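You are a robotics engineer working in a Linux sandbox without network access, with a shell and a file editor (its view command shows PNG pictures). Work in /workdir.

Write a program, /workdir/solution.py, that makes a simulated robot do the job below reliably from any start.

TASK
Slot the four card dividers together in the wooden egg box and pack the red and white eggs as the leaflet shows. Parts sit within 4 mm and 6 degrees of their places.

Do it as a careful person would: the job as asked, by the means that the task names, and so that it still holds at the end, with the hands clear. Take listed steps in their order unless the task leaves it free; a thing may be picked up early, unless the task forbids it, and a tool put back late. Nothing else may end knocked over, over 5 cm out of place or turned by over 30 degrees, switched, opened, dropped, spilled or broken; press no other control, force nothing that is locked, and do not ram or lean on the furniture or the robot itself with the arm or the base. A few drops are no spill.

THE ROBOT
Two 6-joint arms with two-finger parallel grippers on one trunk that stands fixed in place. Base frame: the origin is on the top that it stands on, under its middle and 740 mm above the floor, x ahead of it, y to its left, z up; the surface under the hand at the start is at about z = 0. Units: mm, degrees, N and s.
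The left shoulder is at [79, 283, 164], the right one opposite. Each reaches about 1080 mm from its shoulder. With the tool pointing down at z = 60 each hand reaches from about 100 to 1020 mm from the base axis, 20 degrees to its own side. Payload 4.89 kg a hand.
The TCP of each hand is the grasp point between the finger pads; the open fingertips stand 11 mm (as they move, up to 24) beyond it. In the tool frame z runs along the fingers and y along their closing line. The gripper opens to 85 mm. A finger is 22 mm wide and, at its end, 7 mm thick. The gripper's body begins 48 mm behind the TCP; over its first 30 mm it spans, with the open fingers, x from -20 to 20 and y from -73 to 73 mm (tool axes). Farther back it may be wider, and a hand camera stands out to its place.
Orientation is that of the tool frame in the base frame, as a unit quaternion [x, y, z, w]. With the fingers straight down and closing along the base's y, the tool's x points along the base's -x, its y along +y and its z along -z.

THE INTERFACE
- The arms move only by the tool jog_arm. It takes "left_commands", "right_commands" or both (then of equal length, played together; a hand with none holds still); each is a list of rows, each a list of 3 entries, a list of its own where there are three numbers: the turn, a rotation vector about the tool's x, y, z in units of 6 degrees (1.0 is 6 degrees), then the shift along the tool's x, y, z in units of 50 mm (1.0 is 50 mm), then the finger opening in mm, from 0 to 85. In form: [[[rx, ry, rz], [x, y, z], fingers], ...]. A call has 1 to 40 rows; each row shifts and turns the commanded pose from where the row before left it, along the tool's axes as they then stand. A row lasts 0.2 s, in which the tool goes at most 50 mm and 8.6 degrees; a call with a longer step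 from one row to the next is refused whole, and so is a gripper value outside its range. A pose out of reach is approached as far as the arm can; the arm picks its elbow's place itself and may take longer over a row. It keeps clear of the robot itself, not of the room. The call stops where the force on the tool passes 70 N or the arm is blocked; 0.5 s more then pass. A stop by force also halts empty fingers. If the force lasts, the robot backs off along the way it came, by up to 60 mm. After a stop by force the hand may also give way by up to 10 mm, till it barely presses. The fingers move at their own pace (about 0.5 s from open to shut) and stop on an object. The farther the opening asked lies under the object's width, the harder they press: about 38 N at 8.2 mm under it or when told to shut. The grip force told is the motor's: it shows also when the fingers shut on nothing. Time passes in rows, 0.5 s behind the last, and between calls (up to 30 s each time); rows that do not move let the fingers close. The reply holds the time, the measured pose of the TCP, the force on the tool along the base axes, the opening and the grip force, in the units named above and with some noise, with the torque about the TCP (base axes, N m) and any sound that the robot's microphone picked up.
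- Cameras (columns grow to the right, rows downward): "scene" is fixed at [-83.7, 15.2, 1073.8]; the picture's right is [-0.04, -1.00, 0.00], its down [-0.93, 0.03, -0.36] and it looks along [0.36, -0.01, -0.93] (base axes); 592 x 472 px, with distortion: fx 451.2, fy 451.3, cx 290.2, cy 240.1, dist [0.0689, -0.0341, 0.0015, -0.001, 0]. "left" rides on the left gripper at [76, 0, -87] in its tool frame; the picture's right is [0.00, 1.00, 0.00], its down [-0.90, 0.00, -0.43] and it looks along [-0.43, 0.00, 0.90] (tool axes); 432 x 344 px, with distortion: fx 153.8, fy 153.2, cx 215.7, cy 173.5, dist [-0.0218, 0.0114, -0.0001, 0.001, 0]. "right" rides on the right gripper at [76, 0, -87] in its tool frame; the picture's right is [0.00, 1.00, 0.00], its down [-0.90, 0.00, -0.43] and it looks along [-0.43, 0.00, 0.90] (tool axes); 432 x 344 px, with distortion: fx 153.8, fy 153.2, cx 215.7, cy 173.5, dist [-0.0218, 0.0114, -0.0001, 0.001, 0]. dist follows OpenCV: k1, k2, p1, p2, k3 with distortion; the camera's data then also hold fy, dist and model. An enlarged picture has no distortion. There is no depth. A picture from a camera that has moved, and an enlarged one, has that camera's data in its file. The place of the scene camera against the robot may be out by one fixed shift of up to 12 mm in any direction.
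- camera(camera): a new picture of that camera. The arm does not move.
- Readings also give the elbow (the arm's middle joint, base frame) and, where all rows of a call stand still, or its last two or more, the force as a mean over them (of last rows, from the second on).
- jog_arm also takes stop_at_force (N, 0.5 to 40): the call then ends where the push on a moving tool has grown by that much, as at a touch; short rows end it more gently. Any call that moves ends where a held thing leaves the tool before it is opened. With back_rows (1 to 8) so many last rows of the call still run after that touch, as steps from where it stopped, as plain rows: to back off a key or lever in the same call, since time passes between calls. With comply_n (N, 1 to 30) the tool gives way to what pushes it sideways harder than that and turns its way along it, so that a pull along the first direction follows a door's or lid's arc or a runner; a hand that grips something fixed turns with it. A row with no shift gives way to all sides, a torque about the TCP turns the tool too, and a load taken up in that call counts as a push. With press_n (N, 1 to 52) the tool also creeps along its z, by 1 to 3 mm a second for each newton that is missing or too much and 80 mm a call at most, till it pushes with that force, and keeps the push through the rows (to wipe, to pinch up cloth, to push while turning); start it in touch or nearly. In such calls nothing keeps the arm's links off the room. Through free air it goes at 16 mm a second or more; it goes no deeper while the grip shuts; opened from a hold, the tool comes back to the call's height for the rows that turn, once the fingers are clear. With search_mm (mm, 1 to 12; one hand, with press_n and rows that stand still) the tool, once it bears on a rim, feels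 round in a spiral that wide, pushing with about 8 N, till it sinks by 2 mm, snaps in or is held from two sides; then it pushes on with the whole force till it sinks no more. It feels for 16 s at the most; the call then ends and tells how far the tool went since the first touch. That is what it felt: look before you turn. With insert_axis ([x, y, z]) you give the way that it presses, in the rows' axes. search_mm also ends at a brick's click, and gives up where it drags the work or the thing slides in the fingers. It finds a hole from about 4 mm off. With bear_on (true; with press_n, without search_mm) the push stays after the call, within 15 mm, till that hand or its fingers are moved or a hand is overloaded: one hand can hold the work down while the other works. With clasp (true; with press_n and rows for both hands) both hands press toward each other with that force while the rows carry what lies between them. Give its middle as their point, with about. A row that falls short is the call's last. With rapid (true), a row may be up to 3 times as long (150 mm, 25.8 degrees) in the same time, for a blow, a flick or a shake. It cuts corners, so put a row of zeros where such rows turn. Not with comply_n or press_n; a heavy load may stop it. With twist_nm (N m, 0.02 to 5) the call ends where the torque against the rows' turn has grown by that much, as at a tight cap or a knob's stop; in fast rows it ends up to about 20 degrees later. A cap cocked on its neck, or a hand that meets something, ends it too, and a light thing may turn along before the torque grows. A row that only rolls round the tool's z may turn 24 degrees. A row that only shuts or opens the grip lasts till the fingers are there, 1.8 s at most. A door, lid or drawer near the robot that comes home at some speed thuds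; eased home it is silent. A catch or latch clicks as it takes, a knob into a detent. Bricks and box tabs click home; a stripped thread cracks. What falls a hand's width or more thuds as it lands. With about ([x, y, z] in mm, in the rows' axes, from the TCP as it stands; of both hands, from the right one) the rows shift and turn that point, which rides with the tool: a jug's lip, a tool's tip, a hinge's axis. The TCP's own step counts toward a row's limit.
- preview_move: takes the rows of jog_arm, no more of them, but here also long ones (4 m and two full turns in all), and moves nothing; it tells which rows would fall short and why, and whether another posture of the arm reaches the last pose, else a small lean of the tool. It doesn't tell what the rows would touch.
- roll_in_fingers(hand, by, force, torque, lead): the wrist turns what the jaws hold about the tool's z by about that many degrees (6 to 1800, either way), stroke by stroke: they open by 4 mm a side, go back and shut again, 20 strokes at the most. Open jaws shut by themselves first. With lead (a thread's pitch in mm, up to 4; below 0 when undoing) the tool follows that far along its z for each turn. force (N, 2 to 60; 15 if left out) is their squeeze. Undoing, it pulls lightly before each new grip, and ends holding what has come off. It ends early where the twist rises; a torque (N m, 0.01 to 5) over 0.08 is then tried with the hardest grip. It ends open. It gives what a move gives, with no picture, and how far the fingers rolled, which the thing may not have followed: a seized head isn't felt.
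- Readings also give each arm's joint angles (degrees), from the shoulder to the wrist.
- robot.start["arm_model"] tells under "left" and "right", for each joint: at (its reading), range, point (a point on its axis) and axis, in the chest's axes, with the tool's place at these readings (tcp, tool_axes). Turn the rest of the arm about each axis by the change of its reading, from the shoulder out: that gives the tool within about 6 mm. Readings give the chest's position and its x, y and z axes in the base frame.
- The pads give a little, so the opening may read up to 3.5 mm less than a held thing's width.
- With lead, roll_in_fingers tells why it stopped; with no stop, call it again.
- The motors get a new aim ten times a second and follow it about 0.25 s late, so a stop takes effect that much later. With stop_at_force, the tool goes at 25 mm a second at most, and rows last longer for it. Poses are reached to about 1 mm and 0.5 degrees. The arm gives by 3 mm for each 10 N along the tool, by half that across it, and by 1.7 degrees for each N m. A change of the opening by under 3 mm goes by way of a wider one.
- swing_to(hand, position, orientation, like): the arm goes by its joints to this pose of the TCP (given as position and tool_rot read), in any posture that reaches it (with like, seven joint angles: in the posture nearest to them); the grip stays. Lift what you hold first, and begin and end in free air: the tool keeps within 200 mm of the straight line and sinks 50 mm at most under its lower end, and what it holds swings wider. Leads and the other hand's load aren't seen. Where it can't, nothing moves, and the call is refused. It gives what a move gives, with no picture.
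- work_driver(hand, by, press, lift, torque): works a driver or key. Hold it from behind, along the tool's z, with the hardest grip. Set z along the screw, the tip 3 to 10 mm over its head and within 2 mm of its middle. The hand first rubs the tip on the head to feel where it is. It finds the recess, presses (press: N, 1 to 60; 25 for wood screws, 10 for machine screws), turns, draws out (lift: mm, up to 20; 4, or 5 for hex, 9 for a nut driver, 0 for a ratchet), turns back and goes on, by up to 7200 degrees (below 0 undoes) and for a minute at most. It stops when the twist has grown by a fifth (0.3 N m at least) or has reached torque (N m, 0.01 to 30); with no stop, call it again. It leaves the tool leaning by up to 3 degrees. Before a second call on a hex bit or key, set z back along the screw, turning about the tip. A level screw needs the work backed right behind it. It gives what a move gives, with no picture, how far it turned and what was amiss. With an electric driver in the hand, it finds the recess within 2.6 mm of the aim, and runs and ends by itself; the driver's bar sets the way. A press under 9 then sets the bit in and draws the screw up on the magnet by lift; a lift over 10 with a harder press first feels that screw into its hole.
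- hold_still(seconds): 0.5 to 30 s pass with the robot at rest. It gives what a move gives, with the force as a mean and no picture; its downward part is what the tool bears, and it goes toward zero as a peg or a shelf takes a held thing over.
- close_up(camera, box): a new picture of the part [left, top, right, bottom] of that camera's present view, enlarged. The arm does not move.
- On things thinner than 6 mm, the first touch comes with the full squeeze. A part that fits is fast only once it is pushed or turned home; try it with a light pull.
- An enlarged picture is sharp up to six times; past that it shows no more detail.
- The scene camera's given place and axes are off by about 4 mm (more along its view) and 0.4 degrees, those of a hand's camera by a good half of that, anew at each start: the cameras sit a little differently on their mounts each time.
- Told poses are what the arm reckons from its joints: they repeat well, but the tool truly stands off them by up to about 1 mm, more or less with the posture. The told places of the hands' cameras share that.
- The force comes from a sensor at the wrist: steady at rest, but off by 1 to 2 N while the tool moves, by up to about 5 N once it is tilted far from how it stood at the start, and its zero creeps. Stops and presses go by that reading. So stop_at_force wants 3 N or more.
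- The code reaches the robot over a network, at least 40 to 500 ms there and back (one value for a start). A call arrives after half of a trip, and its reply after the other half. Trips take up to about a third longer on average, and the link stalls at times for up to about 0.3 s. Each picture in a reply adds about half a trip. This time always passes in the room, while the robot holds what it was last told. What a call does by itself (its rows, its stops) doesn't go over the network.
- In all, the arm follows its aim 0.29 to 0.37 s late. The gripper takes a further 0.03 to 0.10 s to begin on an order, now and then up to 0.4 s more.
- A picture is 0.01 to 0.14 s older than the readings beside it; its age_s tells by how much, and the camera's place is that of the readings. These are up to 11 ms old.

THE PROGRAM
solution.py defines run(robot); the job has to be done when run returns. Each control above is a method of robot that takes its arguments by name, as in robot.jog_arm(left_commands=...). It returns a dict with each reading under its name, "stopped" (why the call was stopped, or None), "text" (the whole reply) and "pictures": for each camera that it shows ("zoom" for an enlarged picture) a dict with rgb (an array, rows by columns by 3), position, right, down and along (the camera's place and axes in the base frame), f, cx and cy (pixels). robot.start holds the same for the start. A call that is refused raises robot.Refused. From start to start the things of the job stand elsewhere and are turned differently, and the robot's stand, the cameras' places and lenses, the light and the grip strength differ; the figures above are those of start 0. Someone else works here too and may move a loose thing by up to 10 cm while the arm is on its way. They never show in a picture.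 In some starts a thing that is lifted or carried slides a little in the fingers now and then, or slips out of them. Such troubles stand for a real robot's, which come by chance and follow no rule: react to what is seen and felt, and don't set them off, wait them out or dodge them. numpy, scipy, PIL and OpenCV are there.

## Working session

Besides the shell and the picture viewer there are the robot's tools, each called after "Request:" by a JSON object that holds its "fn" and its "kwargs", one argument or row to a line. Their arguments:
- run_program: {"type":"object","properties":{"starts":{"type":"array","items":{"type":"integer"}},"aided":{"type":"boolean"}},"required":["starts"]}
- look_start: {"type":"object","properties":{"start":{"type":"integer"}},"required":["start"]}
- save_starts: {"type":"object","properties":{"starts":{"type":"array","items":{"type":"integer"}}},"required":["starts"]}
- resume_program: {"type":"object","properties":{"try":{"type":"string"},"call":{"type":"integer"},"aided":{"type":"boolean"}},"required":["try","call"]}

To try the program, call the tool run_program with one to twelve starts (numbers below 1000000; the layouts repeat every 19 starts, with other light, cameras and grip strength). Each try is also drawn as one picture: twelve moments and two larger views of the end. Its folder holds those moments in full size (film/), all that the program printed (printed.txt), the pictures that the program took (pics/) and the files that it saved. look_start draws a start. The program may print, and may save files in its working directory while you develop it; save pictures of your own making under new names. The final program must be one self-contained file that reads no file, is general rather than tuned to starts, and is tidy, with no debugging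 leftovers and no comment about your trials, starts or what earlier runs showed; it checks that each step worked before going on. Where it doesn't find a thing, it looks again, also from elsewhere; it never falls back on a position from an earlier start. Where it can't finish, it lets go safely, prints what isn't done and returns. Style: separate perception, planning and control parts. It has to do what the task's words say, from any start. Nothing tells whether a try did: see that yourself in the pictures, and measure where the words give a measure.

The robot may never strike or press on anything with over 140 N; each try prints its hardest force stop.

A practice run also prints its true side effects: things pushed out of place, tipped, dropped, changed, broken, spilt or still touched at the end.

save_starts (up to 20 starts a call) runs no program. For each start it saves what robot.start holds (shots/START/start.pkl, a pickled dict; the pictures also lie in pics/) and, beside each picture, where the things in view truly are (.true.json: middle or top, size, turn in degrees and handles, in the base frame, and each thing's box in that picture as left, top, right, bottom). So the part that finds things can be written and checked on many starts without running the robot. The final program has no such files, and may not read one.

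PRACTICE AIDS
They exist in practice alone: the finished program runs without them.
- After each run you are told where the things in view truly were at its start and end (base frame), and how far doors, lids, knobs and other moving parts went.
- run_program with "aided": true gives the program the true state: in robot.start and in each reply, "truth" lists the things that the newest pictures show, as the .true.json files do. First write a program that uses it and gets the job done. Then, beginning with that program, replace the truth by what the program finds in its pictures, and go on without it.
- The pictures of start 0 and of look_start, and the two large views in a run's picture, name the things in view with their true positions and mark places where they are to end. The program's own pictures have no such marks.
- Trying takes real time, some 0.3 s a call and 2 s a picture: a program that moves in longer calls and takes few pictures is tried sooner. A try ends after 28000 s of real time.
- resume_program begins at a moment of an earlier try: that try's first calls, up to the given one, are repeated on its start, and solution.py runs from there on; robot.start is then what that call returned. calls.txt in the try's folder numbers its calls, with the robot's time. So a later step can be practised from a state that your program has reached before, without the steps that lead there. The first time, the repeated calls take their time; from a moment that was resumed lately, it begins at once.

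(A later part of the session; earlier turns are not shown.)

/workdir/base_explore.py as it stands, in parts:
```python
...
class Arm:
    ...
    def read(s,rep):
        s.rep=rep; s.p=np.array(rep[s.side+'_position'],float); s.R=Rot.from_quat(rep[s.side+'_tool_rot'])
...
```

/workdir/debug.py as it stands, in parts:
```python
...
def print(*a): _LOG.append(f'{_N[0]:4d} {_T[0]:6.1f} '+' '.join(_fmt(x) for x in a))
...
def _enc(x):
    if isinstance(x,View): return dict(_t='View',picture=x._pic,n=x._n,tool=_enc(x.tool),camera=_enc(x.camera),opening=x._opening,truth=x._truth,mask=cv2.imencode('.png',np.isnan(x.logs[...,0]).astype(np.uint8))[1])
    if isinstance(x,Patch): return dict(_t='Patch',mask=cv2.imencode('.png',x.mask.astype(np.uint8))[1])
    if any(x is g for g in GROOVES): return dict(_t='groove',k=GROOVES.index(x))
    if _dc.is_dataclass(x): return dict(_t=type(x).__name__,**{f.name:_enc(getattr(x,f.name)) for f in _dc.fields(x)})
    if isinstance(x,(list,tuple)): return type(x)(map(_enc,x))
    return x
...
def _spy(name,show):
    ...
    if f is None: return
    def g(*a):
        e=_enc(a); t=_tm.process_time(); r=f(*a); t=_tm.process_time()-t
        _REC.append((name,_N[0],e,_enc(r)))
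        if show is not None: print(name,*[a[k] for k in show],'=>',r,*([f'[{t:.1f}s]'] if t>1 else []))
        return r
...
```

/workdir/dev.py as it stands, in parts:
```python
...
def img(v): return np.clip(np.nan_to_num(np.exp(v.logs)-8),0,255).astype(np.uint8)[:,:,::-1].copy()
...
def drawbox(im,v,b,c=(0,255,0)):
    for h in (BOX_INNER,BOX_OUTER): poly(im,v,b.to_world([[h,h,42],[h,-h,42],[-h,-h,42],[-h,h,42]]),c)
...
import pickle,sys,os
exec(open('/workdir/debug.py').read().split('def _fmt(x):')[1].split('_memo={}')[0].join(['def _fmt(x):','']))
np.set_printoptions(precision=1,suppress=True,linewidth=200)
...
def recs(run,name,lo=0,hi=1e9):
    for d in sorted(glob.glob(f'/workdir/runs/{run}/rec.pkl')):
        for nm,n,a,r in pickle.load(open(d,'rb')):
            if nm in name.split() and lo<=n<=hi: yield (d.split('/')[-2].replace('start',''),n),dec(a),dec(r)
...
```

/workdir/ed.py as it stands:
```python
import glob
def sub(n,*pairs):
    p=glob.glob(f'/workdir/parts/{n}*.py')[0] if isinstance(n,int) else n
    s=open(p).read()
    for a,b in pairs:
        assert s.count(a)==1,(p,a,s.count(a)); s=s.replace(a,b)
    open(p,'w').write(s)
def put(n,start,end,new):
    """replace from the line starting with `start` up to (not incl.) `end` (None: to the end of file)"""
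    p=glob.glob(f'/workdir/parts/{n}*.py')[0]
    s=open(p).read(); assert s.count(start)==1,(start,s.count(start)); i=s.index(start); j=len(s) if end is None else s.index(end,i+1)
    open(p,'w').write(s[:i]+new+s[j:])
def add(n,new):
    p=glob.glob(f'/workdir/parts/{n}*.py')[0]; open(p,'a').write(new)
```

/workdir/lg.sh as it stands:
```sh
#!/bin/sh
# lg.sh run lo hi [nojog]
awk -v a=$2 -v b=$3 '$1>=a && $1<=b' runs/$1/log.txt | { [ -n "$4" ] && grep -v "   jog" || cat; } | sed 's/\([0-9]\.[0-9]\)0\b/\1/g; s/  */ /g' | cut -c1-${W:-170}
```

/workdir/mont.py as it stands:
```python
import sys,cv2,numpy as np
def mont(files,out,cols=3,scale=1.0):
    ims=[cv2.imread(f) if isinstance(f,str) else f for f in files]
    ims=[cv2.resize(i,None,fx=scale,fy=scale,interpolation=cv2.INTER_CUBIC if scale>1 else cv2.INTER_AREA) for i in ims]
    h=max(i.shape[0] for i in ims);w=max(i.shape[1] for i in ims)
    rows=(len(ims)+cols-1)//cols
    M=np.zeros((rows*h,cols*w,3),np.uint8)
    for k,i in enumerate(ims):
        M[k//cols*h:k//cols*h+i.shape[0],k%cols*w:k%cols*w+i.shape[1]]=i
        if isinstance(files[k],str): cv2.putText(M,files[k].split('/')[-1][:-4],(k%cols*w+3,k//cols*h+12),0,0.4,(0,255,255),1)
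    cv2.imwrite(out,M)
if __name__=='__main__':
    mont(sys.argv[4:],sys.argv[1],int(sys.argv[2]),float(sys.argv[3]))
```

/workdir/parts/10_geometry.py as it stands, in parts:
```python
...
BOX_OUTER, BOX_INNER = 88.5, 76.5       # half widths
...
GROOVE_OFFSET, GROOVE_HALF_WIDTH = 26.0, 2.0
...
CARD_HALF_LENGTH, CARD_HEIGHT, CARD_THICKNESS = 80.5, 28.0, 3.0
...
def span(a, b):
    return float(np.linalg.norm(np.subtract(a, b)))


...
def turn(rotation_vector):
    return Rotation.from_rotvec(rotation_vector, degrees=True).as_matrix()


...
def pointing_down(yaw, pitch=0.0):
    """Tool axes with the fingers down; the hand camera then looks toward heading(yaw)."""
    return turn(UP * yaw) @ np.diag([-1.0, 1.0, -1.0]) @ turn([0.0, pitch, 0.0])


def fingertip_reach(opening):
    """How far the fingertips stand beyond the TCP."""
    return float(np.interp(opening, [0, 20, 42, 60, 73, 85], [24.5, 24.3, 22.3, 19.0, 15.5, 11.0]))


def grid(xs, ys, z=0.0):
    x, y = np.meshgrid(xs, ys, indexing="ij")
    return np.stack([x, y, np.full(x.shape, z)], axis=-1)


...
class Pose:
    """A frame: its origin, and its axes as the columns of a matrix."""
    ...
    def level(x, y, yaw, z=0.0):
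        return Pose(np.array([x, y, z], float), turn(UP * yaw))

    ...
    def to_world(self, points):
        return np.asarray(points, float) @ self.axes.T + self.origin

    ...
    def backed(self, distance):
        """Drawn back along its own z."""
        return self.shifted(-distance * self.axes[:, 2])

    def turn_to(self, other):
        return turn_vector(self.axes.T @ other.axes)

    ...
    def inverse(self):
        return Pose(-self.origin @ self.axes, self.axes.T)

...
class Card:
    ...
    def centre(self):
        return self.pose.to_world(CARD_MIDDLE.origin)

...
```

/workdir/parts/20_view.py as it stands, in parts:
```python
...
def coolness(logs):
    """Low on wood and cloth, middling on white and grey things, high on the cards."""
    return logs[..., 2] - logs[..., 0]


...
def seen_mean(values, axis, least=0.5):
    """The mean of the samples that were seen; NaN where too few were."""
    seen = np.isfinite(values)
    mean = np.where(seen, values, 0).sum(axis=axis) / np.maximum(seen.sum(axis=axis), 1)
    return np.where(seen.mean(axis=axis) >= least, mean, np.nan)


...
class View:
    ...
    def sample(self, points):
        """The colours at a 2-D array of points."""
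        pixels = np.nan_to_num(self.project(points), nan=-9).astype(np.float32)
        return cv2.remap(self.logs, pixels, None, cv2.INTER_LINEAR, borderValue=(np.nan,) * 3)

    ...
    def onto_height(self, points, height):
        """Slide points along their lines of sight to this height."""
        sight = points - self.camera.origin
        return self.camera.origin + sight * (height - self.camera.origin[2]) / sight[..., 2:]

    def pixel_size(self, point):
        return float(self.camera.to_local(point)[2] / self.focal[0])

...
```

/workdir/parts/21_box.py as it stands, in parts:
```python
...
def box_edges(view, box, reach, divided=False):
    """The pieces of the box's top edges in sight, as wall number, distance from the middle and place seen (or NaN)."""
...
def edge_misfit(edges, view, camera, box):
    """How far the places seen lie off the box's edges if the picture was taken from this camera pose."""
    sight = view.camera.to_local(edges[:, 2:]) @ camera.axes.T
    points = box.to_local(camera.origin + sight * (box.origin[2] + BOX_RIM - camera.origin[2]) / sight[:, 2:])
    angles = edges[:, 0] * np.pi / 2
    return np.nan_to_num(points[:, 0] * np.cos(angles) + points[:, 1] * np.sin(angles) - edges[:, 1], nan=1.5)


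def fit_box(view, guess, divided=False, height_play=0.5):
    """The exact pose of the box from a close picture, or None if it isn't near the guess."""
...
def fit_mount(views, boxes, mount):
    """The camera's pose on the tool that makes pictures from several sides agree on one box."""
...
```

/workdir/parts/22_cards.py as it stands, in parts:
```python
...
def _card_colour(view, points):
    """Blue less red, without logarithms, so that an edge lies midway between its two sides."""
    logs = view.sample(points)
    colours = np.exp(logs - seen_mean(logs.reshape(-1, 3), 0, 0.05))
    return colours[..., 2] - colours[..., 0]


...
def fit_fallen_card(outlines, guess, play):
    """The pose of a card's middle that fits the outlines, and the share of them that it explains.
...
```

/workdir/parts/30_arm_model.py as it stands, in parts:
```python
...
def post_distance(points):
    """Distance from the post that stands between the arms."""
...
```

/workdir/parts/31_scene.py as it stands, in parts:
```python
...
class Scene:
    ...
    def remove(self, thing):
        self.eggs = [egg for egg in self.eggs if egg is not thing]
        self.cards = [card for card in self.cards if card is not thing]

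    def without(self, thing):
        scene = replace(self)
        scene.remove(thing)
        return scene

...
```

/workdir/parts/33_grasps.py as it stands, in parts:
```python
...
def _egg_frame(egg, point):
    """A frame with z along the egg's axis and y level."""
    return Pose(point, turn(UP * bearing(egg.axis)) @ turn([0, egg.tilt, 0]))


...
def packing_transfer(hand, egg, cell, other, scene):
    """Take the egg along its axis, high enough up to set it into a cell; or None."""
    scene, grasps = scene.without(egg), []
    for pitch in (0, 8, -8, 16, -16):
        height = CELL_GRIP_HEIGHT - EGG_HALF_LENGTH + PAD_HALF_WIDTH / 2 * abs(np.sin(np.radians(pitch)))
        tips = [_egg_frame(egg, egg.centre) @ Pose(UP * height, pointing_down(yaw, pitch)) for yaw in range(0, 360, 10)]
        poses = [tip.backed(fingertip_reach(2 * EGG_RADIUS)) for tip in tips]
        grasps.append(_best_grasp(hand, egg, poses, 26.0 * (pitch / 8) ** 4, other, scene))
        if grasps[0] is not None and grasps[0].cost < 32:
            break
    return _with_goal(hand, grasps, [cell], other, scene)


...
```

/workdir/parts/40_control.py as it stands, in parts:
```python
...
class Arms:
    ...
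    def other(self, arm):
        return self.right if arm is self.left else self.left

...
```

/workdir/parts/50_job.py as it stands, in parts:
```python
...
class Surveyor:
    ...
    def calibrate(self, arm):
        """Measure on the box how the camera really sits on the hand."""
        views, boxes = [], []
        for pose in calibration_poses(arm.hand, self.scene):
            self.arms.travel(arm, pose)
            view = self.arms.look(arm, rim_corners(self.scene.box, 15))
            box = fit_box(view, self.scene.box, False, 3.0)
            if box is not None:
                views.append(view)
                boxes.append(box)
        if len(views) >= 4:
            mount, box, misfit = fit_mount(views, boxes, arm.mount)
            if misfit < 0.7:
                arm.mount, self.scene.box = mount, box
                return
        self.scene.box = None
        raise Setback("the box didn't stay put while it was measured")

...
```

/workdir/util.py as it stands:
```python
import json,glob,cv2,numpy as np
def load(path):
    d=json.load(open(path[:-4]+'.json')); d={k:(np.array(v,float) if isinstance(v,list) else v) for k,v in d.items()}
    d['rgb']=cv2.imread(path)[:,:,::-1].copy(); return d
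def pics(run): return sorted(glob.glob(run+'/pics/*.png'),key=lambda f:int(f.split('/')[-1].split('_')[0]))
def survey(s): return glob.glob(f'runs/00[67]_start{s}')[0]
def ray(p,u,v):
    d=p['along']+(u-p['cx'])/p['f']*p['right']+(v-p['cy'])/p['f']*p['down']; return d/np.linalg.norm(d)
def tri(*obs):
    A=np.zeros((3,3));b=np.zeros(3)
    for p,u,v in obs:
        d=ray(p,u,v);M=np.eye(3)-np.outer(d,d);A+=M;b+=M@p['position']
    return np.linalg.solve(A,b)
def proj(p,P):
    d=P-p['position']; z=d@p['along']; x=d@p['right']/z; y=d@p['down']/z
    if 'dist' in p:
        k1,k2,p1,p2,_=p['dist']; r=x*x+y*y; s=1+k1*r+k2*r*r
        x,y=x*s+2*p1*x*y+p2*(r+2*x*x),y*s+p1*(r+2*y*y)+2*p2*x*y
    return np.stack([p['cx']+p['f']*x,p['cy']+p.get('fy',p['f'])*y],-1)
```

```bash
cd /workdir && W=140 ./lg.sh 021_start74 8 40 n | head -30; echo; W=150 ./lg.sh 021_start74 143 182 n | head -40; awk 'length>120 {print FILENAME": "FNR": "$0}' parts/*.py
```

```text
 8 11.9 search_box => <[251.7 9.1 0. ] y-1.0>
 8 11.9 find_leaflet => <[522. 13. 0.] y-1.5> [1.8s]
 10 11.9 # calibrate left
 13 20.4 fit_box => <[250.1 3.3 -1.4] y-1.6>
 16 23.9 fit_box => None
 19 28.9 fit_box => None
 22 33.8 fit_box => <[248.4 10.4 -1. ] y-1.6>
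 25 37.1 fit_box => <[248.3 10.9 -1.3] y-1.6>
 25 37.1 Looking again: the box didn't stay put while it was measured.
 28 41.7 search_box => <[250.9 1.8 0. ] y-1.0>
 31 45.4 search_box => <[251.6 6.3 0. ] y-1.0>
 31 45.4 find_leaflet => <[520.5 13. 0. ] y-1.5> [1.7s]
 32 45.4 # calibrate left
 35 53.6 fit_box => <[250. 3.2 -1.5] y-1.6>
 38 57.1 fit_box => None

 144 216.8 # slot_card left
 146 219.6 !! (stopped in row 8 (left hand): the held thing left the tool; the commanded pose is now the measured one)
 147 220.9 Looking again: the left hand has lost what it held.
 147 220.9 # survey
 152 229.1 search_box => <[251.1 4.7 0. ] y-1.0>
 153 229.1 measure_egg W[ 546. -349. 29.] t0 0.0 => W[ 548.3 -351.2 29.5] t0
 156 233.7 search_box => <[248.6 4.8 0. ] y-1.0>
 157 233.7 measure_egg W[ 367.7 -403.2 29.5] t0 0.0 => W[ 367.9 -403. 30. ] t0
 158 233.7 measure_egg W[ 450.1 -279.8 29.3] t0 0.0 => W[ 450.2 -279.6 29.8] t0
 159 233.7 measure_egg W[ 548.3 -351.2 29.5] t0 0.0 => W[ 546.1 -348.8 29.5] t0
 160 233.7 measure_egg W[ 340. -195. 26.] t0 4.0 => None
 161 233.7 measure_egg W[ 274. -201. 26.] t0 4.0 => None
 162 233.7 measure_egg W[ 274. -264. 26.] t0 4.0 => None
 163 233.7 measure_egg W[ 340. -264. 26.] t0 4.0 => None
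 164 233.7 measure_egg W[ 271. -324. 26.] t0 4.0 => None
 165 233.7 measure_egg W[ 400. -195. 26.] t0 4.0 => None
 166 233.7 spot_fallen_card 200 => None
 167 233.7 spot_fallen_card 200 => <[280.4 237.2 20. ] y92.0>
 168 233.7 spot_fallen_card 380 => None
 171 248.9 spot_fallen_card 115 => <[283. 234.8 20. ] y92.0>
 174 253.1 spot_fallen_card 115 => <[275.5 234.6 20. ] y92.0>
 177 256.5 spot_fallen_card 115 => <[280.5 234.7 20. ] y92.0>
 177 256.5 measure_fallen_card => card<[279. 233.3 40.7] y92.0>D c[279.1 233.4 26.7] pitch0 top0
 177 256.5 # take_card
 177 256.5 next_card_transfer => left card<[279. 233.3 40.7] y92.0>D c[279.1 233.4 26.7] pitch0 top0 g<[279. 233.3 51.2] y-88.0> o20 -> <[-26. 0. 42.]
 180 261.3 refit_fallen_card card<[279. 233.3 40.7] y92.0>D c[279.1 233.4 26.7] pitch0 top0 => None
 180 261.3 Looking again: a card isn't where it was.
 180 261.3 # survey
parts/22_cards.py: 73:         line = least_squares(lambda v: v[0] + v[1] * alongs - middles, [np.median(middles), 0], loss="cauchy", f_scale=0.3)
parts/22_cards.py: 118:     top, beside = (coolness(view.sample(card.to_world(grid(alongs, [y], z)))) for y, z in ((0, 0), (5 * near, -CARD_HEIGHT)))
parts/22_cards.py: 136:     profile = seen_mean(_card_colour(view, (view.tool @ held).to_world(grid(sign * np.linspace(58, 70, 25), across))), 0)
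parts/22_cards.py: 201:         return np.concatenate([misfits / (1 + (misfits / scale) ** 2) ** 0.4, values[2:5] / play, 6 * scale * values[6:]])
parts/22_cards.py: 214:     fits = [fit_fallen_card(outlines, Pose(place, stripes[0].axes @ turn([roll, 0, 0])), 100.0) for roll in (0, 45, 90, 135)]
parts/31_scene.py: 181:         gaps += [post_distance(points) - radii - margin for (points, radii), margin in ((hand, 10), (wrist, 20), (links, 20))]
parts/33_grasps.py: 291:             tips = [_egg_frame(egg, egg.belly) @ Pose(np.zeros(3), pointing_down(yaw, pitch)) for yaw in range(0, 360, 15)]
parts/33_grasps.py: 304:         poses = [Pose((egg.centre + egg.belly) / 2, pointing_down(yaw + half, pitch)).backed(fingertip_reach(width) - depth)
parts/50_job.py: 129:         self.scene.eggs = [e for e in self.scene.eggs if e is not known and (not egg or span(e.centre, egg.centre) > 30)]
parts/50_job.py: 149:             return spot.colour == egg.colour and span(view.onto_height(egg.centre, spot.centre[2]), spot.centre) < tolerance
parts/50_job.py: 365:         transfer = replace(transfer, thing=replace(known, pose=pose), grasp=pose @ known.pose.inverse() @ transfer.grasp)
```

```bash
cd /workdir && cat parts/21_box.py; W=140 ./lg.sh 021_start74 38 70 n | head -14; W=150 ./lg.sh 021_start74 182 215 n | grep -v measure_egg | head -20; sed -n 150,238p parts/22_cards.py
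```

```text
# =============================================================================
# Perception: the box, and the hand cameras' mounts measured on it
# =============================================================================

EDGE_PIECES = np.outer([-1, 1], [6.0, 17.0, 35.0, 46.0, 57.0, 68.0]).ravel()     # along a wall, clear of the grooves


def search_box(view, around, reach):
    """The rough place of the box: where four bright, wood-coloured ridges form its rim."""
    step = 2.5
    steps = np.arange(-reach - 100, reach + 100, step)
    points = grid(steps, steps, BOX_RIM)
    wood = coolness(view.table_colour())
    middle = (BOX_OUTER + BOX_INNER) / 2 / step
    best_score, best = 0.3, None
    for yaw in np.arange(-45.0, 45.0, 2.0):
        frame = Pose.level(around[0], around[1], yaw)
        logs = view.sample(frame.to_world(points))
        light = logs[..., 0] + logs[..., 1]
        wooden = coolness(logs) < wood + 0.2
        walls = []
        for axis, sign in itertools.product((0, 1), (1, -1)):
            inner = shifted(light, -sign, axis) - shifted(light, -4 * sign, axis)
            outer = shifted(light, sign, axis) - shifted(light, 4 * sign, axis)
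            ridge = np.nan_to_num(np.clip(inner / 0.3, -1, 1) * 0.6 + np.clip(outer / 0.3, 0, 1) * 0.4) * wooden
            walls.append(shifted(along_mean(ridge, 2 * BOX_INNER / step, 1 - axis), sign * middle, axis))
        score = (np.mean(walls, axis=0) + np.min(walls, axis=0)) / 2
        place = np.unravel_index(score.argmax(), score.shape)
        if score[place] > best_score:
            best_score, best = score[place], Pose.level(*frame.to_world(points[place])[:2], yaw)
    return best


def along_grain(view, box):
    """The box's frame with x along the grain of its empty floor."""
    steps = np.arange(-48.0, 48.1, 3.0)
    floor = coolness(view.sample(box.to_world(grid(steps, steps, BOX_FLOOR))))
    stripes = [np.nansum(np.abs(np.diff(seen_mean(floor, axis)[::4]))) for axis in (0, 1)]
    return box if stripes[0] > stripes[1] else box @ Pose.level(0, 0, -90)


def edge_slopes(view, frame, edge, offsets):
    """For each piece of a wall's or divider's top edge, how much the picture looks like that edge at these offsets."""
    step = offsets[1] - offsets[0]
    alongs = (EDGE_PIECES[:, None] + np.linspace(-5.5, 5.5, 23)).ravel()
    logs = view.sample(frame.to_world(grid(edge + offsets, alongs, BOX_RIM))).reshape(len(offsets), -1, 23, 3)
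    logs = seen_mean(logs, 2, 0.8)
    colours = np.exp(logs - seen_mean(logs, 0, 0.1))
    blur = max(0.3, 0.7 * view.pixel_size(frame.origin)) / step
    slopes = ndimage.gaussian_filter1d(colours, blur, axis=0, order=1, truncate=2.5).T / step
    if edge < BOX_INNER:
        return 0.5 * np.sign(edge - GROOVE_OFFSET) * (slopes[0] - slopes[2])
    brighter = slopes[:2].mean(axis=0)
    if edge == BOX_OUTER:
        return np.maximum(-brighter, 0.4 * brighter)
    card_beyond = shifted(coolness(logs), 1.5 / step, 0).T > seen_mean(coolness(logs).ravel(), 0, 0.0) + 0.25
    return brighter * ~card_beyond


def box_edges(view, box, reach, divided=False):
    """The pieces of the box's top edges in sight, as wall number, distance from the middle and place seen (or NaN)."""
    step = 0.2
    offsets = np.arange(-reach - 5, reach + 5, step)
    frames = [box @ Pose.level(0, 0, 90 * wall) for wall in range(4)]
    pieces, slopes = [], []
    for wall, frame in enumerate(frames):
        far_side = np.sign(GROOVE_OFFSET - frame.to_local(view.camera.origin)[0]) * CARD_THICKNESS / 2
        for edge in [BOX_INNER, BOX_OUTER] + divided * [GROOVE_OFFSET + far_side]:
            pieces += [(wall, edge, along) for along in EDGE_PIECES]
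            slopes += list(edge_slopes(view, frame, edge, offsets))
    walls, edges, alongs = np.array(pieces).T
    votes = np.tanh(np.fmax(slopes, 0) / 0.15) * np.where(edges == BOX_OUTER, 0.5, 1.0)[:, None]
    signs = np.where(walls < 2, 1, -1)

    shifts = np.arange(-reach, reach, step)
    best_score, expected = -1.0, None
    for twist, growth in itertools.product(np.linspace(-0.04, 0.04, 21), np.linspace(-0.06, 0.06, 21)):
        moves = signs[:, None] * shifts + (growth * edges - twist * alongs)[:, None]
        indices = np.clip(np.round((moves - offsets[0]) / step).astype(int), 0, len(offsets) - 1)
        gains = np.take_along_axis(votes, indices, axis=1)
        totals = np.array([gains[walls % 2 == pair].sum(axis=0) for pair in (0, 1)])
        if totals.max(axis=1).sum() > best_score:
            best_score = totals.max(axis=1).sum()
            expected = indices[np.arange(len(walls)), totals.argmax(axis=1)[walls.astype(int) % 2]]

    found = []
    for (wall, edge, along), slope, index in zip(pieces, slopes, expected):
        low = max(index - 6, 0)
        if np.isfinite(slope[low:index + 7]).all():
            peak = low + int(slope[low:index + 7].argmax())
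            plain = abs(peak - index) < 6 and slope[peak] > (0.035 if edge == BOX_OUTER else 0.09)
            offset = offsets[0] + step * peak_place(slope, peak) if plain else np.nan
            found.append([wall, edge, *frames[wall].to_world([edge + offset, along, BOX_RIM])])
    return np.array(found).reshape(-1, 5)


def edge_misfit(edges, view, camera, box):
    """How far the places seen lie off the box's edges if the picture was taken from this camera pose."""
    sight = view.camera.to_local(edges[:, 2:]) @ camera.axes.T
    points = box.to_local(camera.origin + sight * (box.origin[2] + BOX_RIM - camera.origin[2]) / sight[:, 2:])
    angles = edges[:, 0] * np.pi / 2
    return np.nan_to_num(points[:, 0] * np.cos(angles) + points[:, 1] * np.sin(angles) - edges[:, 1], nan=1.5)


def fit_box(view, guess, divided=False, height_play=0.5):
    """The exact pose of the box from a close picture, or None if it isn't near the guess."""
    edges = box_edges(view, guess, 16.0, divided)

    def residuals(values):
        return np.append(edge_misfit(edges, view, view.camera, Pose.level(*values)), 0.4 * values[3] / height_play)

    fit = least_squares(residuals, [*guess.origin[:2], guess.yaw, 0.0])
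    fit = least_squares(residuals, fit.x, loss="cauchy", f_scale=0.3)
    play = np.where(edges[:, 1] < BOX_INNER, GROOVE_HALF_WIDTH - CARD_THICKNESS / 2, 0.0)
    good = np.abs(fit.fun[:-1]) < np.minimum(0.35 + play + 0.4 * view.pixel_size(guess.origin), 1.4)
    weights = np.where(edges[:, 1] == BOX_OUTER, 0.3, 1.0)
    ways = edges[:, 0].astype(int) % 2
    agreeing, in_sight = np.bincount(ways, weights * good, 2), np.bincount(ways, weights, 2)
    parts = [(edges[:, 0] == wall) & ((play > 0) == divider) for wall in range(4) for divider in (False, True)]
    if any((weights[part] == 1).sum() >= 6 and good[part].mean() < 0.25 for part in parts):
        return None
    return Pose.level(*fit.x) if (agreeing >= np.maximum(6, 0.55 * in_sight)).all() else None


def fit_mount(views, boxes, mount):
    """The camera's pose on the tool that makes pictures from several sides agree on one box."""
    edges = [box_edges(view, box, 1.0) for view, box in zip(views, boxes)]
    edges = [pieces[np.isfinite(pieces[:, 2])] for pieces in edges]

    def corrected(values):
        return mount @ Pose(values[:3], turn(values[3:6]))

    def residuals(values):
        box = Pose.level(*values[6:])
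        misfits = [edge_misfit(e, view, view.tool @ corrected(values), box) for e, view in zip(edges, views)]
        return np.concatenate(misfits + [values[:3] * 0.1, values[3:6], values[9:] * 0.5])

    start = np.r_[np.zeros(6), np.mean([box.origin[:2] for box in boxes], axis=0), boxes[0].yaw, 0.0]
    fit = least_squares(residuals, start, loss="soft_l1", f_scale=0.3)
    return corrected(fit.x), Pose.level(*fit.x[6:]), float(np.percentile(np.abs(fit.fun), 80))


 38 57.1 fit_box => None
 41 61.9 fit_box => <[252.3 8.2 -1.2] y-1.5>
 44 66.8 fit_box => <[248.3 10.7 -0.8] y-1.6>
 47 70.3 fit_box => <[248.2 10.9 -1.4] y-1.5>
 47 70.3 fit_mount <[ 75.4 0.8 -87.5] y90.0 l154> => (<[ 77.3 -1.5 -89.1] y90.0 l155>, <[249.1 7.3 -0.1] y-1.6>, 0.34)
 47 70.3 # calibrate right
 52 80.1 fit_box => <[250.9 7.5 0.7] y-1.7>
 55 83.8 fit_box => <[249.9 7.3 1.4] y-1.7>
 58 88.7 fit_box => <[250. 5.8 1.4] y-1.7>
 61 93.7 fit_box => <[248.6 5.8 1.1] y-1.7>
 64 97.2 fit_box => <[248.6 5.4 1.2] y-1.7>
 64 97.2 fit_mount <[ 75.7 -0.5 -87.2] y90.0 l154> => (<[ 76. -0.2 -85.9] y90.1 l154>, <[249.6 6.5 -0.1] y-1.8>, 0.41)
 64 97.2 # survey
 67 101.7 search_box => <[252. 4. 0.] y-1.0>
 183 266.5 search_box => <[251.1 4.7 0. ] y-1.0>
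 187 270.9 search_box => <[248.6 4.8 0. ] y-3.0>
 197 270.9 spot_fallen_card 200 => None
 198 270.9 spot_fallen_card 200 => <[280.4 237.2 20. ] y92.0>
 199 270.9 spot_fallen_card 380 => None
 202 285.9 spot_fallen_card 115 => <[283. 234.8 20. ] y92.0>
 205 290.3 spot_fallen_card 115 => <[275.5 234.6 20. ] y92.0>
 208 293.7 spot_fallen_card 115 => <[280.5 234.7 20. ] y92.0>
 208 293.7 measure_fallen_card => card<[279. 234.5 40.6] y92.0>D c[279. 234.5 26.6] pitch-0 top0
 208 293.7 # take_card
 208 293.7 next_card_transfer => left card<[279. 234.5 40.6] y92.0>D c[279. 234.5 26.6] pitch-0 top0 g<[279. 234.5 51.1] y92.0> o20 -> <[-26. 0. 42.] 
 211 299.8 refit_fallen_card card<[279. 234.5 40.6] y92.0>D c[279. 234.5 26.6] pitch-0 top0 => <[278.7 233.6 40.6] y92.1>
def spot_fallen_card(view, around, reach, table):
    """A level frame along the plainest stripe of a card's colour and length, or None."""
    step = 2.5
    steps = np.arange(-reach, reach, step)
    points = grid(steps, steps, 20.0)
    best_score, best = 0.25, None
    for yaw in np.arange(0.0, 180.0, 2.0):
        frame = Pose.level(around[0], around[1], yaw)
        blue = np.nan_to_num(np.clip((cardness(view.sample(frame.to_world(points)), table) - 0.53) / 0.15, -0.3, 1))
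        lengthwise = along_mean(blue, 2 * CARD_HALF_LENGTH / step, 0)
        score = 0.8 * lengthwise + 0.2 * along_mean(lengthwise, CARD_HEIGHT / step, 1)
        place = np.unravel_index(score.argmax(), score.shape)
        if score[place] > best_score:
            best_score, best = score[place], Pose.level(*frame.to_world(points[place])[:2], yaw, 20.0)
    return best


def card_outline(view, stripe, table):
    """The lines of sight that graze the card on this stripe, without its slots."""
    step = 0.5
    points = stripe.to_world(grid(np.arange(-120, 120, step), np.arange(-36, 36, step)))
    colour = ndimage.gaussian_filter(cardness(view.sample(points), table), (1.5, 0.5), truncate=2.0)
    labels, _ = ndimage.label(ndimage.binary_opening(colour > 0.52, np.ones((9, 2))))
    middle = labels.shape[1] // 2
    inside = (labels > 0) & np.isin(labels, labels[80:-80, middle - 4:middle + 5])
    hidden = ndimage.binary_dilation(np.isnan(colour), iterations=2)
    outside = ~ndimage.binary_closing(ndimage.binary_fill_holes(inside) | hidden, np.ones((19, 1)))
    border = (inside & ndimage.binary_dilation(outside)) | (outside & ndimage.binary_dilation(inside))
    return view.camera.origin, unit(points[border][::5] - view.camera.origin)


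def card_misfit(outlines, middle):
    """How far the lines of sight pass from a card with this pose of its middle."""
    misfits = []
    for origin, rays in outlines:
        normals = unit(np.cross((rays @ middle.axes)[:, None], np.eye(3)))
        misfits.append((np.abs(normals @ middle.to_local(origin)) - np.abs(normals) @ CARD_HALF_SIZE).max(axis=1))
    return np.concatenate(misfits)


def fit_fallen_card(outlines, guess, play):
    """The pose of a card's middle that fits the outlines, and the share of them that it explains.

    The play says how far its height and its slant may differ from the guess.
    A last unknown takes up the blur, by which all outlines seem a little wider or narrower.
    """
    def pose_of(values):
        return Pose(guess.origin + values[:3], turn(values[3:6]) @ guess.axes)

    def residuals(values, scale):
        misfits = card_misfit(outlines, pose_of(values)) - values[6]
        return np.concatenate([misfits / (1 + (misfits / scale) ** 2) ** 0.4, values[2:5] / play, 6 * scale * values[6:]])

    values = np.zeros(7)
    for scale in (6.0, 1.5, 0.6):
        values = least_squares(residuals, values, args=(scale,), max_nfev=20).x
    on_card = np.abs(card_misfit(outlines, pose_of(values)) - values[6]) < 0.8
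    return pose_of(values), on_card.sum() / max(len(on_card), 100 * len(outlines))


def measure_fallen_card(views, stripes, table, slots_up):
    """The card that several pictures show on these stripes, or None."""
    outlines = [card_outline(view, stripe, table) for view, stripe in zip(views, stripes)]
    place = np.mean([stripe.origin for stripe in stripes], axis=0)
    fits = [fit_fallen_card(outlines, Pose(place, stripes[0].axes @ turn([roll, 0, 0])), 100.0) for roll in (0, 45, 90, 135)]
    middle, share = max(fits, key=lambda fit: fit[1])
    if share < 0.55 or middle.origin[2] > 2 * BOX_RIM:
        return None
    if middle.origin[2] < CARD_THICKNESS:
        middle = Pose(middle.origin, turn_onto(middle.axes[:, 1], UP * middle.axes[2, 1]) @ middle.axes)
    gaps = []
    for z in (8.0, -8.0):
        points = middle.to_world(grid([-GROOVE_OFFSET, GROOVE_OFFSET], [0], z) + grid([0, 6, -6], [0])[:, 0])
        samples = np.concatenate([view.sample(points) for view in views])
        gaps.append(np.nansum(np.abs(samples[:, 1:] - samples[:, :1]).max(axis=2).min(axis=1)))
    if (gaps[0] > gaps[1]) != slots_up:
        middle = middle @ Pose(np.zeros(3), turn([180, 0, 0]))
    return Card(middle @ CARD_MIDDLE.inverse(), slots_up, fallen=True)


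def refit_fallen_card(view, card, table):
    """The pose of a fallen card corrected from one more picture, or None if it has moved."""
    along = card.pose.axes[:, 0]
    across = unit(np.cross(view.camera.origin - card.centre, along))
    outline = card_outline(view, Pose(card.centre, np.column_stack([along, across, np.cross(along, across)])), table)
    middle, share = fit_fallen_card([outline], card.pose @ CARD_MIDDLE, 0.2)
    return middle @ CARD_MIDDLE.inverse() if share > 0.4 and span(middle.origin, card.centre) < 8 else None
```

```bash
cd /workdir && sed -n 1,60p parts/20_view.py; cat > t1.py <<'E'
import glob,re,collections
c=collections.Counter()
for f in sorted(glob.glob('runs/0[12]*/log.txt')):
    L=open(f).read().split('\n'); cur=None
    for l in L:
        if '# calibrate' in l:
            if cur is not None: c[cur]+=1
            cur=''
        elif cur is not None and 'fit_box' in l: cur+='n' if 'None' in l else 'y'
        elif cur is not None and ('#' in l or 'Looking' in l):
            c[cur]+=1; 
            if 'n' in cur: print(f,cur)
            cur=None
print(c)
E
python3 t1.py
cat > t1.py <<'E'
from dev import *
ims=[]
for k,a,r in recs('021_start74','fit_box',13,47):
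    v,g=a[:2]
    edges=box_edges(v,g,16.0)
    def residuals(values): return np.append(edge_misfit(edges, v, v.camera, Pose.level(*values)), 0.4 * values[3] / 3)
    fit = least_squares(residuals, [*g.origin[:2], g.yaw, 0.0]); fit = least_squares(residuals, fit.x, loss="cauchy", f_scale=0.3)
    print(k,r is not None,fit.x,round(0.35+0.4*v.pixel_size(g.origin),2))
    if r is None:
        for w in range(4):
            for e in (BOX_INNER,BOX_OUTER): print('  ',w,e,fit.fun[:-1][(edges[:,0]==w)&(edges[:,1]==e)])
        im=img(v); drawbox(im,v,Pose.level(*fit.x)); ims.append(im)
cv2.imwrite('tmp/o.png',np.hstack(ims))
E
python3 t1.py
```

```text
# =============================================================================
# Perception: pictures
# =============================================================================

WORK_X, WORK_Y = (-20.0, 720.0), (-720.0, 580.0)      # the part of the table that is searched


def coolness(logs):
    """Low on wood and cloth, middling on white and grey things, high on the cards."""
    return logs[..., 2] - logs[..., 0]


def redness(logs):
    """Near zero or below on everything but the red eggs."""
    return 0.6 * logs[..., 0] + 0.4 * logs[..., 2] - logs[..., 1]


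def seen_mean(values, axis, least=0.5):
    """The mean of the samples that were seen; NaN where too few were."""
    seen = np.isfinite(values)
    mean = np.where(seen, values, 0).sum(axis=axis) / np.maximum(seen.sum(axis=axis), 1)
    return np.where(seen.mean(axis=axis) >= least, mean, np.nan)


def peak_place(values, index):
    """The place of a peak to a fraction of a sample."""
    if not 0 < index < len(values) - 1:
        return float(index)
    before, at, after = values[index - 1:index + 2]
    return index + float(np.clip(0.5 * (after - before) / max(2 * at - before - after, 1e-9), -0.5, 0.5))


def disc(radius):
    return cv2.getStructuringElement(cv2.MORPH_ELLIPSE, (2 * int(radius) + 1,) * 2)


class View:
    """A picture of a hand camera as logarithms of its colours, with NaN where something hides the table."""

    def __init__(self, picture, tool, mount, opening):
        self.tool, self.camera = tool, tool @ mount
        self.focal = np.array([picture["f"], picture.get("fy", picture["f"])])
        self.middle = np.array([picture["cx"], picture["cy"]])
        rgb = np.asarray(picture["rgb"], np.float32)
        if picture.get("dist") is not None:
            matrix = np.array([[self.focal[0], 0, self.middle[0]], [0, self.focal[1], self.middle[1]], [0, 0, 1]])
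            maps = cv2.initUndistortRectifyMap(matrix, np.asarray(picture["dist"], float), None, matrix,
                                               rgb.shape[1::-1], cv2.CV_32FC1)
            rgb = cv2.remap(rgb, *maps, cv2.INTER_LINEAR, borderMode=cv2.BORDER_REPLICATE)
        self.logs = np.log(cv2.GaussianBlur(rgb, (0, 0), 0.6) + 8)
        self._hide_hand(opening)

    def _hide_hand(self, opening):
        face, tip = opening / 2, fingertip_reach(opening)
        pad = block_corners([-13, 13], [face - 1.5, face + 16], [tip + 1.5, tip - 45])
        linkage = np.concatenate([block_corners([-21, 21], [face - 2, face + 36], [tip - 39]),
                                  block_corners([-21, 21], [0, 76], [-90])])
        for side in ([1, 1, 1], [1, -1, 1]):
            self.hide(self.tool.to_world(pad * side))
            self.hide(self.tool.to_world(linkage * side))
runs/013_start1/log.txt ynyny
runs/013_start6/log.txt yyyny
runs/014_start26/log.txt yyyny
runs/014_start32/log.txt yyyny
runs/014_start33/log.txt yynny
runs/014_start33/log.txt yyyny
runs/015_start33/log.txt yyyny
runs/016_start33/log.txt yyyny
runs/018_start40/log.txt ynyyy
runs/018_start43/log.txt yyyny
runs/018_start52/log.txt yyyny
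runs/019_start43/log.txt yyyny
runs/019_start50/log.txt ynyyy
runs/019_start52/log.txt yyyny
runs/019_start61/log.txt ynyyy
runs/021_start72/log.txt yyyny
runs/021_start74/log.txt ynnyy
Counter({'yyyyy': 153, 'yyyny': 15, 'ynyyy': 13, 'ynyny': 1, 'yynyy': 1, 'yynny': 1, 'ynnyy': 1})
('021_74', 13) True [250.1   3.3  -1.6  -1.4] 0.74
('021_74', 16) False [249.3   3.9  -1.6  -1. ] 0.76
   0 76.5 [0.3 0.3 1.5 0.2 0.1 0.2 1.5 0.1 0.1 0.1 0. ]
   0 88.5 [ 1.5  1.5 -0.1  0.1  0.1  0.3 -0.2 -0.  -0.1 -0.2 -0.2 -0.2]
   1 76.5 [-0.3 -0.4 -0.1 -0.1 -0.2 -0.1 -0.3 -0.3  0.   1.5  0.3 -0. ]
   1 88.5 [ 0.   0.2  0.1  0.   0.1  0.   0.1  0.  -0.1  0.  -0.   1.5]
   2 76.5 [ 0.1  0.   0.  -0.1  0.2  0.2  0.1  0.2]
   2 88.5 [1.5 1.5 1.5 1.5 1.5 1.5]
   3 76.5 [-1.1 -1.2 -0.7 -0.7 -1.3 -0.8]
   3 88.5 [1.5 1.5 1.5 1.5]
('021_74', 19) False [252.2   8.1  -1.5  -1.2] 0.76
   0 76.5 [1.5 1.5 0.5 0.5 1.5 1.5]
   0 88.5 [1.5 1.5 1.5 1.5]
   1 76.5 [1.5 1.5 1.5 1.5 0.1 1.5 1.5 0.  0.1 0.1 0.1]
   1 88.5 [ 0.1 -0.1 -0.3 -0.2  1.5 -0.3  0.  -0.1  1.5  1.5  1.5 -1.1]
   2 76.5 [ 0.2  0.2  0.1  0.1  0.  -0.   0.3  0.3  0.2  0.2  0.1 -0. ]
   2 88.5 [-0.1 -0.1 -0.  -0.1 -0.1 -0.2  0.  -0.  -0.  -0.  -0.1 -0.1]
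   3 76.5 [ 0.2  0.2  0.1  0.1 -0.6 -0.7 -0.6 -0.5]
   3 88.5 [ 0.1 -0.  -0.1 -0.1  1.5  1.5  1.5]
('021_74', 22) True [248.4  10.4  -1.6  -1. ] 0.76
('021_74', 25) True [248.3  10.9  -1.6  -1.3] 0.73
('021_74', 35) True [250.    3.2  -1.6  -1.5] 0.73
('021_74', 38) False [249.5   4.1  -1.6  -1. ] 0.76
   0 76.5 [ 0.2  0.2 -0.1  0.1  0.1  0.1  0.2  0.1  0.1  0.1  0.1]
   0 88.5 [ 1.5  1.5  0.1 -0.   0.2  0.3 -0.1 -0.1 -0.2 -0.2 -0.3 -0.3]
   1 76.5 [-0.6 -0.7 -0.6 -0.1 -0.7 -0.2 -0.4 -0.2  0.3  0.6  0.3  0.1]
   1 88.5 [ 0.1  0.1  0.   0.   0.   0.   0.1 -0.  -0.1 -0.  -0.2  1.5]
   2 76.5 [ 0.1  0.  -0.  -0.   0.1  0.1  0.1  0.1]
   2 88.5 [1.5 1.5 1.5 1.5 1.5 1.5]
   3 76.5 [-1.2 -1.3 -1.1 -1.  -1.3 -1.1]
   3 88.5 [1.5 1.5 1.5 1.5]
('021_74', 41) True [252.3   8.2  -1.5  -1.2] 0.76
('021_74', 44) True [248.3  10.7  -1.6  -0.8] 0.77
('021_74', 47) True [248.2  10.9  -1.5  -1.4] 0.74
```

View /workdir/tmp/o.png

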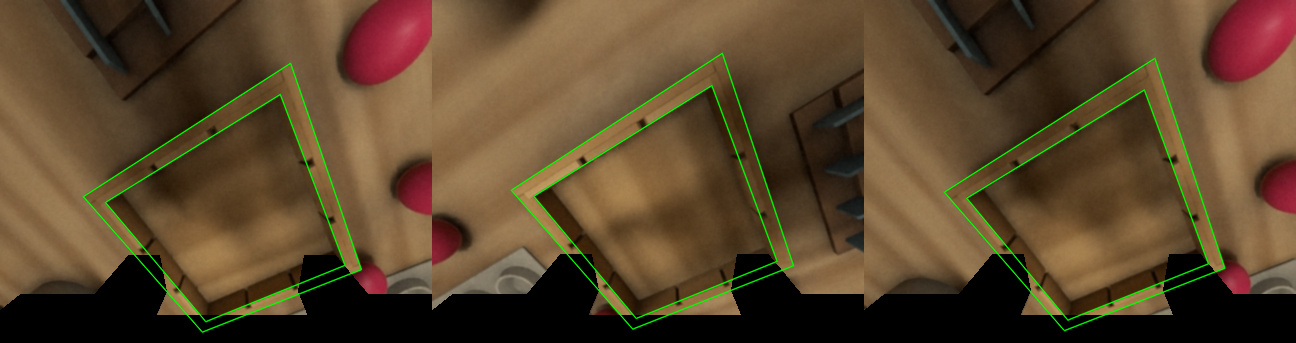

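```bash
cd /workdir && cat > t1.py <<'E'
from ed import *
put(21,'def fit_box(','def fit_mount','''def fit_box(view, guess, divided=False, roughly=False):
    """The pose of the box from a close picture, or None if it isn't near the guess.

    It is fitted only roughly as long as the camera's mount hasn't been measured.
    """
    edges = box_edges(view, guess, 16.0, divided)
    height_play = 3.0 if roughly else 0.5

    def residuals(values):
        return np.append(edge_misfit(edges, view, view.camera, Pose.level(*values)), 0.4 * values[3] / height_play)

    fit = least_squares(residuals, [*guess.origin[:2], guess.yaw, 0.0])
    fit = least_squares(residuals, fit.x, loss="cauchy", f_scale=0.3)
    play = np.where(edges[:, 1] < BOX_INNER, GROOVE_HALF_WIDTH - CARD_THICKNESS / 2, 0.0)
    good = np.abs(fit.fun[:-1]) < np.minimum(0.35 + play + 0.4 * view.pixel_size(guess.origin) + roughly, 1.4)
    weights = np.where(edges[:, 1] == BOX_OUTER, 0.3, 1.0)
    ways = edges[:, 0].astype(int) % 2
    agreeing, in_sight = np.bincount(ways, weights * good, 2), np.bincount(ways, weights, 2)
    parts = [(edges[:, 0] == wall) & ((play > 0) == divider) for wall in range(4) for divider in (False, True)]
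    if not roughly and any((weights[part] == 1).sum() >= 6 and good[part].mean() < 0.25 for part in parts):
        return None
    return Pose.level(*fit.x) if (agreeing >= np.maximum(6, 0.55 * in_sight)).all() else None


''')
sub(50,('fit_box(view, self.scene.box, False, 3.0)','fit_box(view, self.scene.box, roughly=True)'),
('''        self.scene.eggs = [e for e in self.scene.eggs if e is not known and (not egg or span(e.centre, egg.centre) > 30)]
        self.scene.eggs += [egg] if egg else []
''','''        self.scene.remove(known)
        if egg is not None:
            self.scene.eggs = [other for other in self.scene.eggs if span(other.centre, egg.centre) > 30] + [egg]
'''),
('''            return spot.colour == egg.colour and span(view.onto_height(egg.centre, spot.centre[2]), spot.centre) < tolerance
''','''            shown_at = view.onto_height(egg.centre, spot.centre[2])
            return spot.colour == egg.colour and span(shown_at, spot.centre) < tolerance
'''),
('''        transfer = replace(transfer, thing=replace(known, pose=pose), grasp=pose @ known.pose.inverse() @ transfer.grasp)
''','''        grasp = pose @ known.pose.inverse() @ transfer.grasp
        transfer = replace(transfer, thing=replace(known, pose=pose), grasp=grasp)
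'''))
sub(31,('''        gaps += [post_distance(points) - radii - margin for (points, radii), margin in ((hand, 10), (wrist, 20), (links, 20))]
''','''        gaps += [post_distance(points) - radii - margin
                 for (points, radii), margin in ((hand, 10), (wrist, 20), (links, 20))]
'''))
sub(33,('''    scene, grasps = scene.without(egg), []
    for pitch in range(-64, 65, 8):
        for depth in (8.0, 2.0, -4.0):
            tips = [_egg_frame(egg, egg.belly) @ Pose(np.zeros(3), pointing_down(yaw, pitch)) for yaw in range(0, 360, 15)]
''','''    scene, grasps = scene.without(egg), []
    for pitch in range(-64, 65, 8):
        tips = [_egg_frame(egg, egg.belly) @ Pose(np.zeros(3), pointing_down(yaw, pitch)) for yaw in range(0, 360, 15)]
        for depth in (8.0, 2.0, -4.0):
'''),('''        poses = [Pose((egg.centre + egg.belly) / 2, pointing_down(yaw + half, pitch)).backed(fingertip_reach(width) - depth)
                 for half in (0, 180) for pitch in (0, 20, -20, 40, -40)]
''','''        tips = [Pose((egg.centre + egg.belly) / 2, pointing_down(yaw + half, pitch))
                for half in (0, 180) for pitch in (0, 20, -20, 40, -40)]
        poses = [tip.backed(fingertip_reach(width) - depth) for tip in tips]
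'''))
sub(22,('''        return np.concatenate([misfits / (1 + (misfits / scale) ** 2) ** 0.4, values[2:5] / play, 6 * scale * values[6:]])
''','''        robust = misfits / (1 + (misfits / scale) ** 2) ** 0.4
        return np.concatenate([robust, values[2:5] / play, 6 * scale * values[6:]])
'''),('''    fits = [fit_fallen_card(outlines, Pose(place, stripes[0].axes @ turn([roll, 0, 0])), 100.0) for roll in (0, 45, 90, 135)]
''','''    fits = [fit_fallen_card(outlines, Pose(place, stripes[0].axes @ turn([roll, 0, 0])), 100.0)
            for roll in (0, 45, 90, 135)]
'''),('''        line = least_squares(lambda v: v[0] + v[1] * alongs - middles, [np.median(middles), 0], loss="cauchy", f_scale=0.3)
''','''        line = least_squares(lambda values: values[0] + values[1] * alongs - middles, [np.median(middles), 0],
                             loss="cauchy", f_scale=0.3)
'''),('''    top, beside = (coolness(view.sample(card.to_world(grid(alongs, [y], z)))) for y, z in ((0, 0), (5 * near, -CARD_HEIGHT)))
''','''    top, beside = (coolness(view.sample(card.to_world(grid(alongs, [y], z))))
                   for y, z in ((0, 0), (5 * near, -CARD_HEIGHT)))
'''),('''    profile = seen_mean(_card_colour(view, (view.tool @ held).to_world(grid(sign * np.linspace(58, 70, 25), across))), 0)
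''','''    strip = (view.tool @ held).to_world(grid(sign * np.linspace(58, 70, 25), across))
    profile = seen_mean(_card_colour(view, strip), 0)
'''))
sub('/workdir/debug.py',('''    def g(*a):
        e=_enc(a); t=_tm.process_time(); r=f(*a);''','''    def g(*a,**k):
        e=_enc(a); t=_tm.process_time(); r=f(*a,**k);'''))
E
python3 t1.py; awk 'length>120 {print FILENAME": "FNR}' parts/*.py
cat > t1.py <<'E'
from dev import *
for run in ['013_start1','013_start6','014_start26','014_start33','018_start40','019_start43','019_start50','019_start52','019_start61','021_start72','021_start74']:
    R=[(k,a,r) for k,a,r in recs(run,'fit_box fit_mount',0,70)]
    views=[];boxes=[];n=0
    for k,a,r in R:
        if isinstance(a[0],View):
            if len(a)==4 and a[3]==3.0:
                b=fit_box(a[0],a[1],roughly=True); n+=1
                if b is not None: views.append(a[0]);boxes.append(b)
                if n==5:
                    m,b,mis=fit_mount(views,boxes,views[0].tool.inverse()@views[0].camera); print(run,len(views),round(mis,2),m.origin,end=' | '); views=[];boxes=[];n=0
        else:
            print('old',len(a[0]),round(r[2],2),'d',m.origin-r[0].origin,np.round(np.linalg.norm(m.turn_to(r[0])),2))
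E
python3 t1.py
```

```text
013_start1 5 0.32 [ 78.9   0.  -92.7] | 013_start1 5 0.29 [ 78.9  -0.2 -92.7] | old 4 0.31 d [0.1 0.1 0.2] 0.1
013_start1 5 0.47 [ 75.5   1.3 -86.1] | old 5 0.49 d [0.1 0.1 0. ] 0.04
013_start6 5 0.42 [ 79.    0.4 -90. ] | old 4 0.31 d [-0.8 -0.7  0. ] 0.42
013_start6 5 0.35 [ 74.4  -0.1 -85.2] | old 4 0.3 d [-0.1  0.3  0. ] 0.05
014_start26 5 0.32 [ 75.7  -1.5 -84.3] | old 4 0.27 d [ 0. -0. -0.] 0.01
014_start26 5 0.34 [ 77.9  -2.8 -86.7] | old 4 0.31 d [0.2 0.2 0. ] 0.06
014_start33 5 0.36 [ 73.7  -1.6 -88.4] | 014_start33 5 0.42 [ 73.8  -1.7 -88.3] | old 4 0.36 d [0.  0.3 0.4] 0.06
014_start33 5 0.4 [ 77.7  -1.  -90.1] | old 4 0.37 d [-0.1 -0.  -0. ] 0.03
018_start40 5 0.42 [ 77.1  -1.  -89.2] | old 5 0.42 d [0. 0. 0.] 0.0
018_start40 5 0.4 [ 76.9  -2.1 -87.3] | old 4 0.38 d [ 0.1 -0.5  0.1] 0.09
019_start43 5 0.34 [ 76.2   1.3 -88.3] | old 5 0.34 d [ 0. -0. -0.] 0.0
019_start43 5 0.26 [ 76.   -1.1 -88.2] | old 4 0.23 d [-0.2  0.2 -0. ] 0.08
019_start50 5 0.43 [ 73.3   0.4 -85.9] | old 5 0.43 d [0. 0. 0.] 0.0
019_start50 5 0.33 [ 74.2  -0.2 -83.9] | old 4 0.3 d [-0.1 -0.2 -0. ] 0.05
019_start52 5 0.28 [ 75.8   0.8 -89.7] | old 4 0.25 d [ 0.1 -0.  -0.1] 0.03
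019_start52 5 0.24 [ 77.9   0.8 -88.4] | old 4 0.24 d [0.1 0.1 0. ] 0.03
019_start61 5 0.43 [ 73.5  -1.5 -89.7] | old 5 0.43 d [ 0. -0.  0.] 0.0
019_start61 5 0.31 [ 75.    0.9 -87.6] | old 4 0.32 d [-0.  -0.1 -0. ] 0.02
021_start72 5 0.45 [ 76.6  -0.3 -86.1] | old 5 0.45 d [-0.  0. -0.] 0.0
021_start72 5 0.41 [ 75.7   0.3 -83.6] | old 4 0.37 d [-0.2  0.2 -0.1] 0.05
021_start74 5 0.33 [ 77.4  -0.9 -89.2] | 021_start74 5 0.42 [ 77.6  -1.  -89. ] | old 4 0.34 d [0.3 0.5 0.1] 0.09
021_start74 5 0.41 [ 76.   -0.2 -85.9] | old 5 0.41 d [0. 0. 0.] 0.0
```

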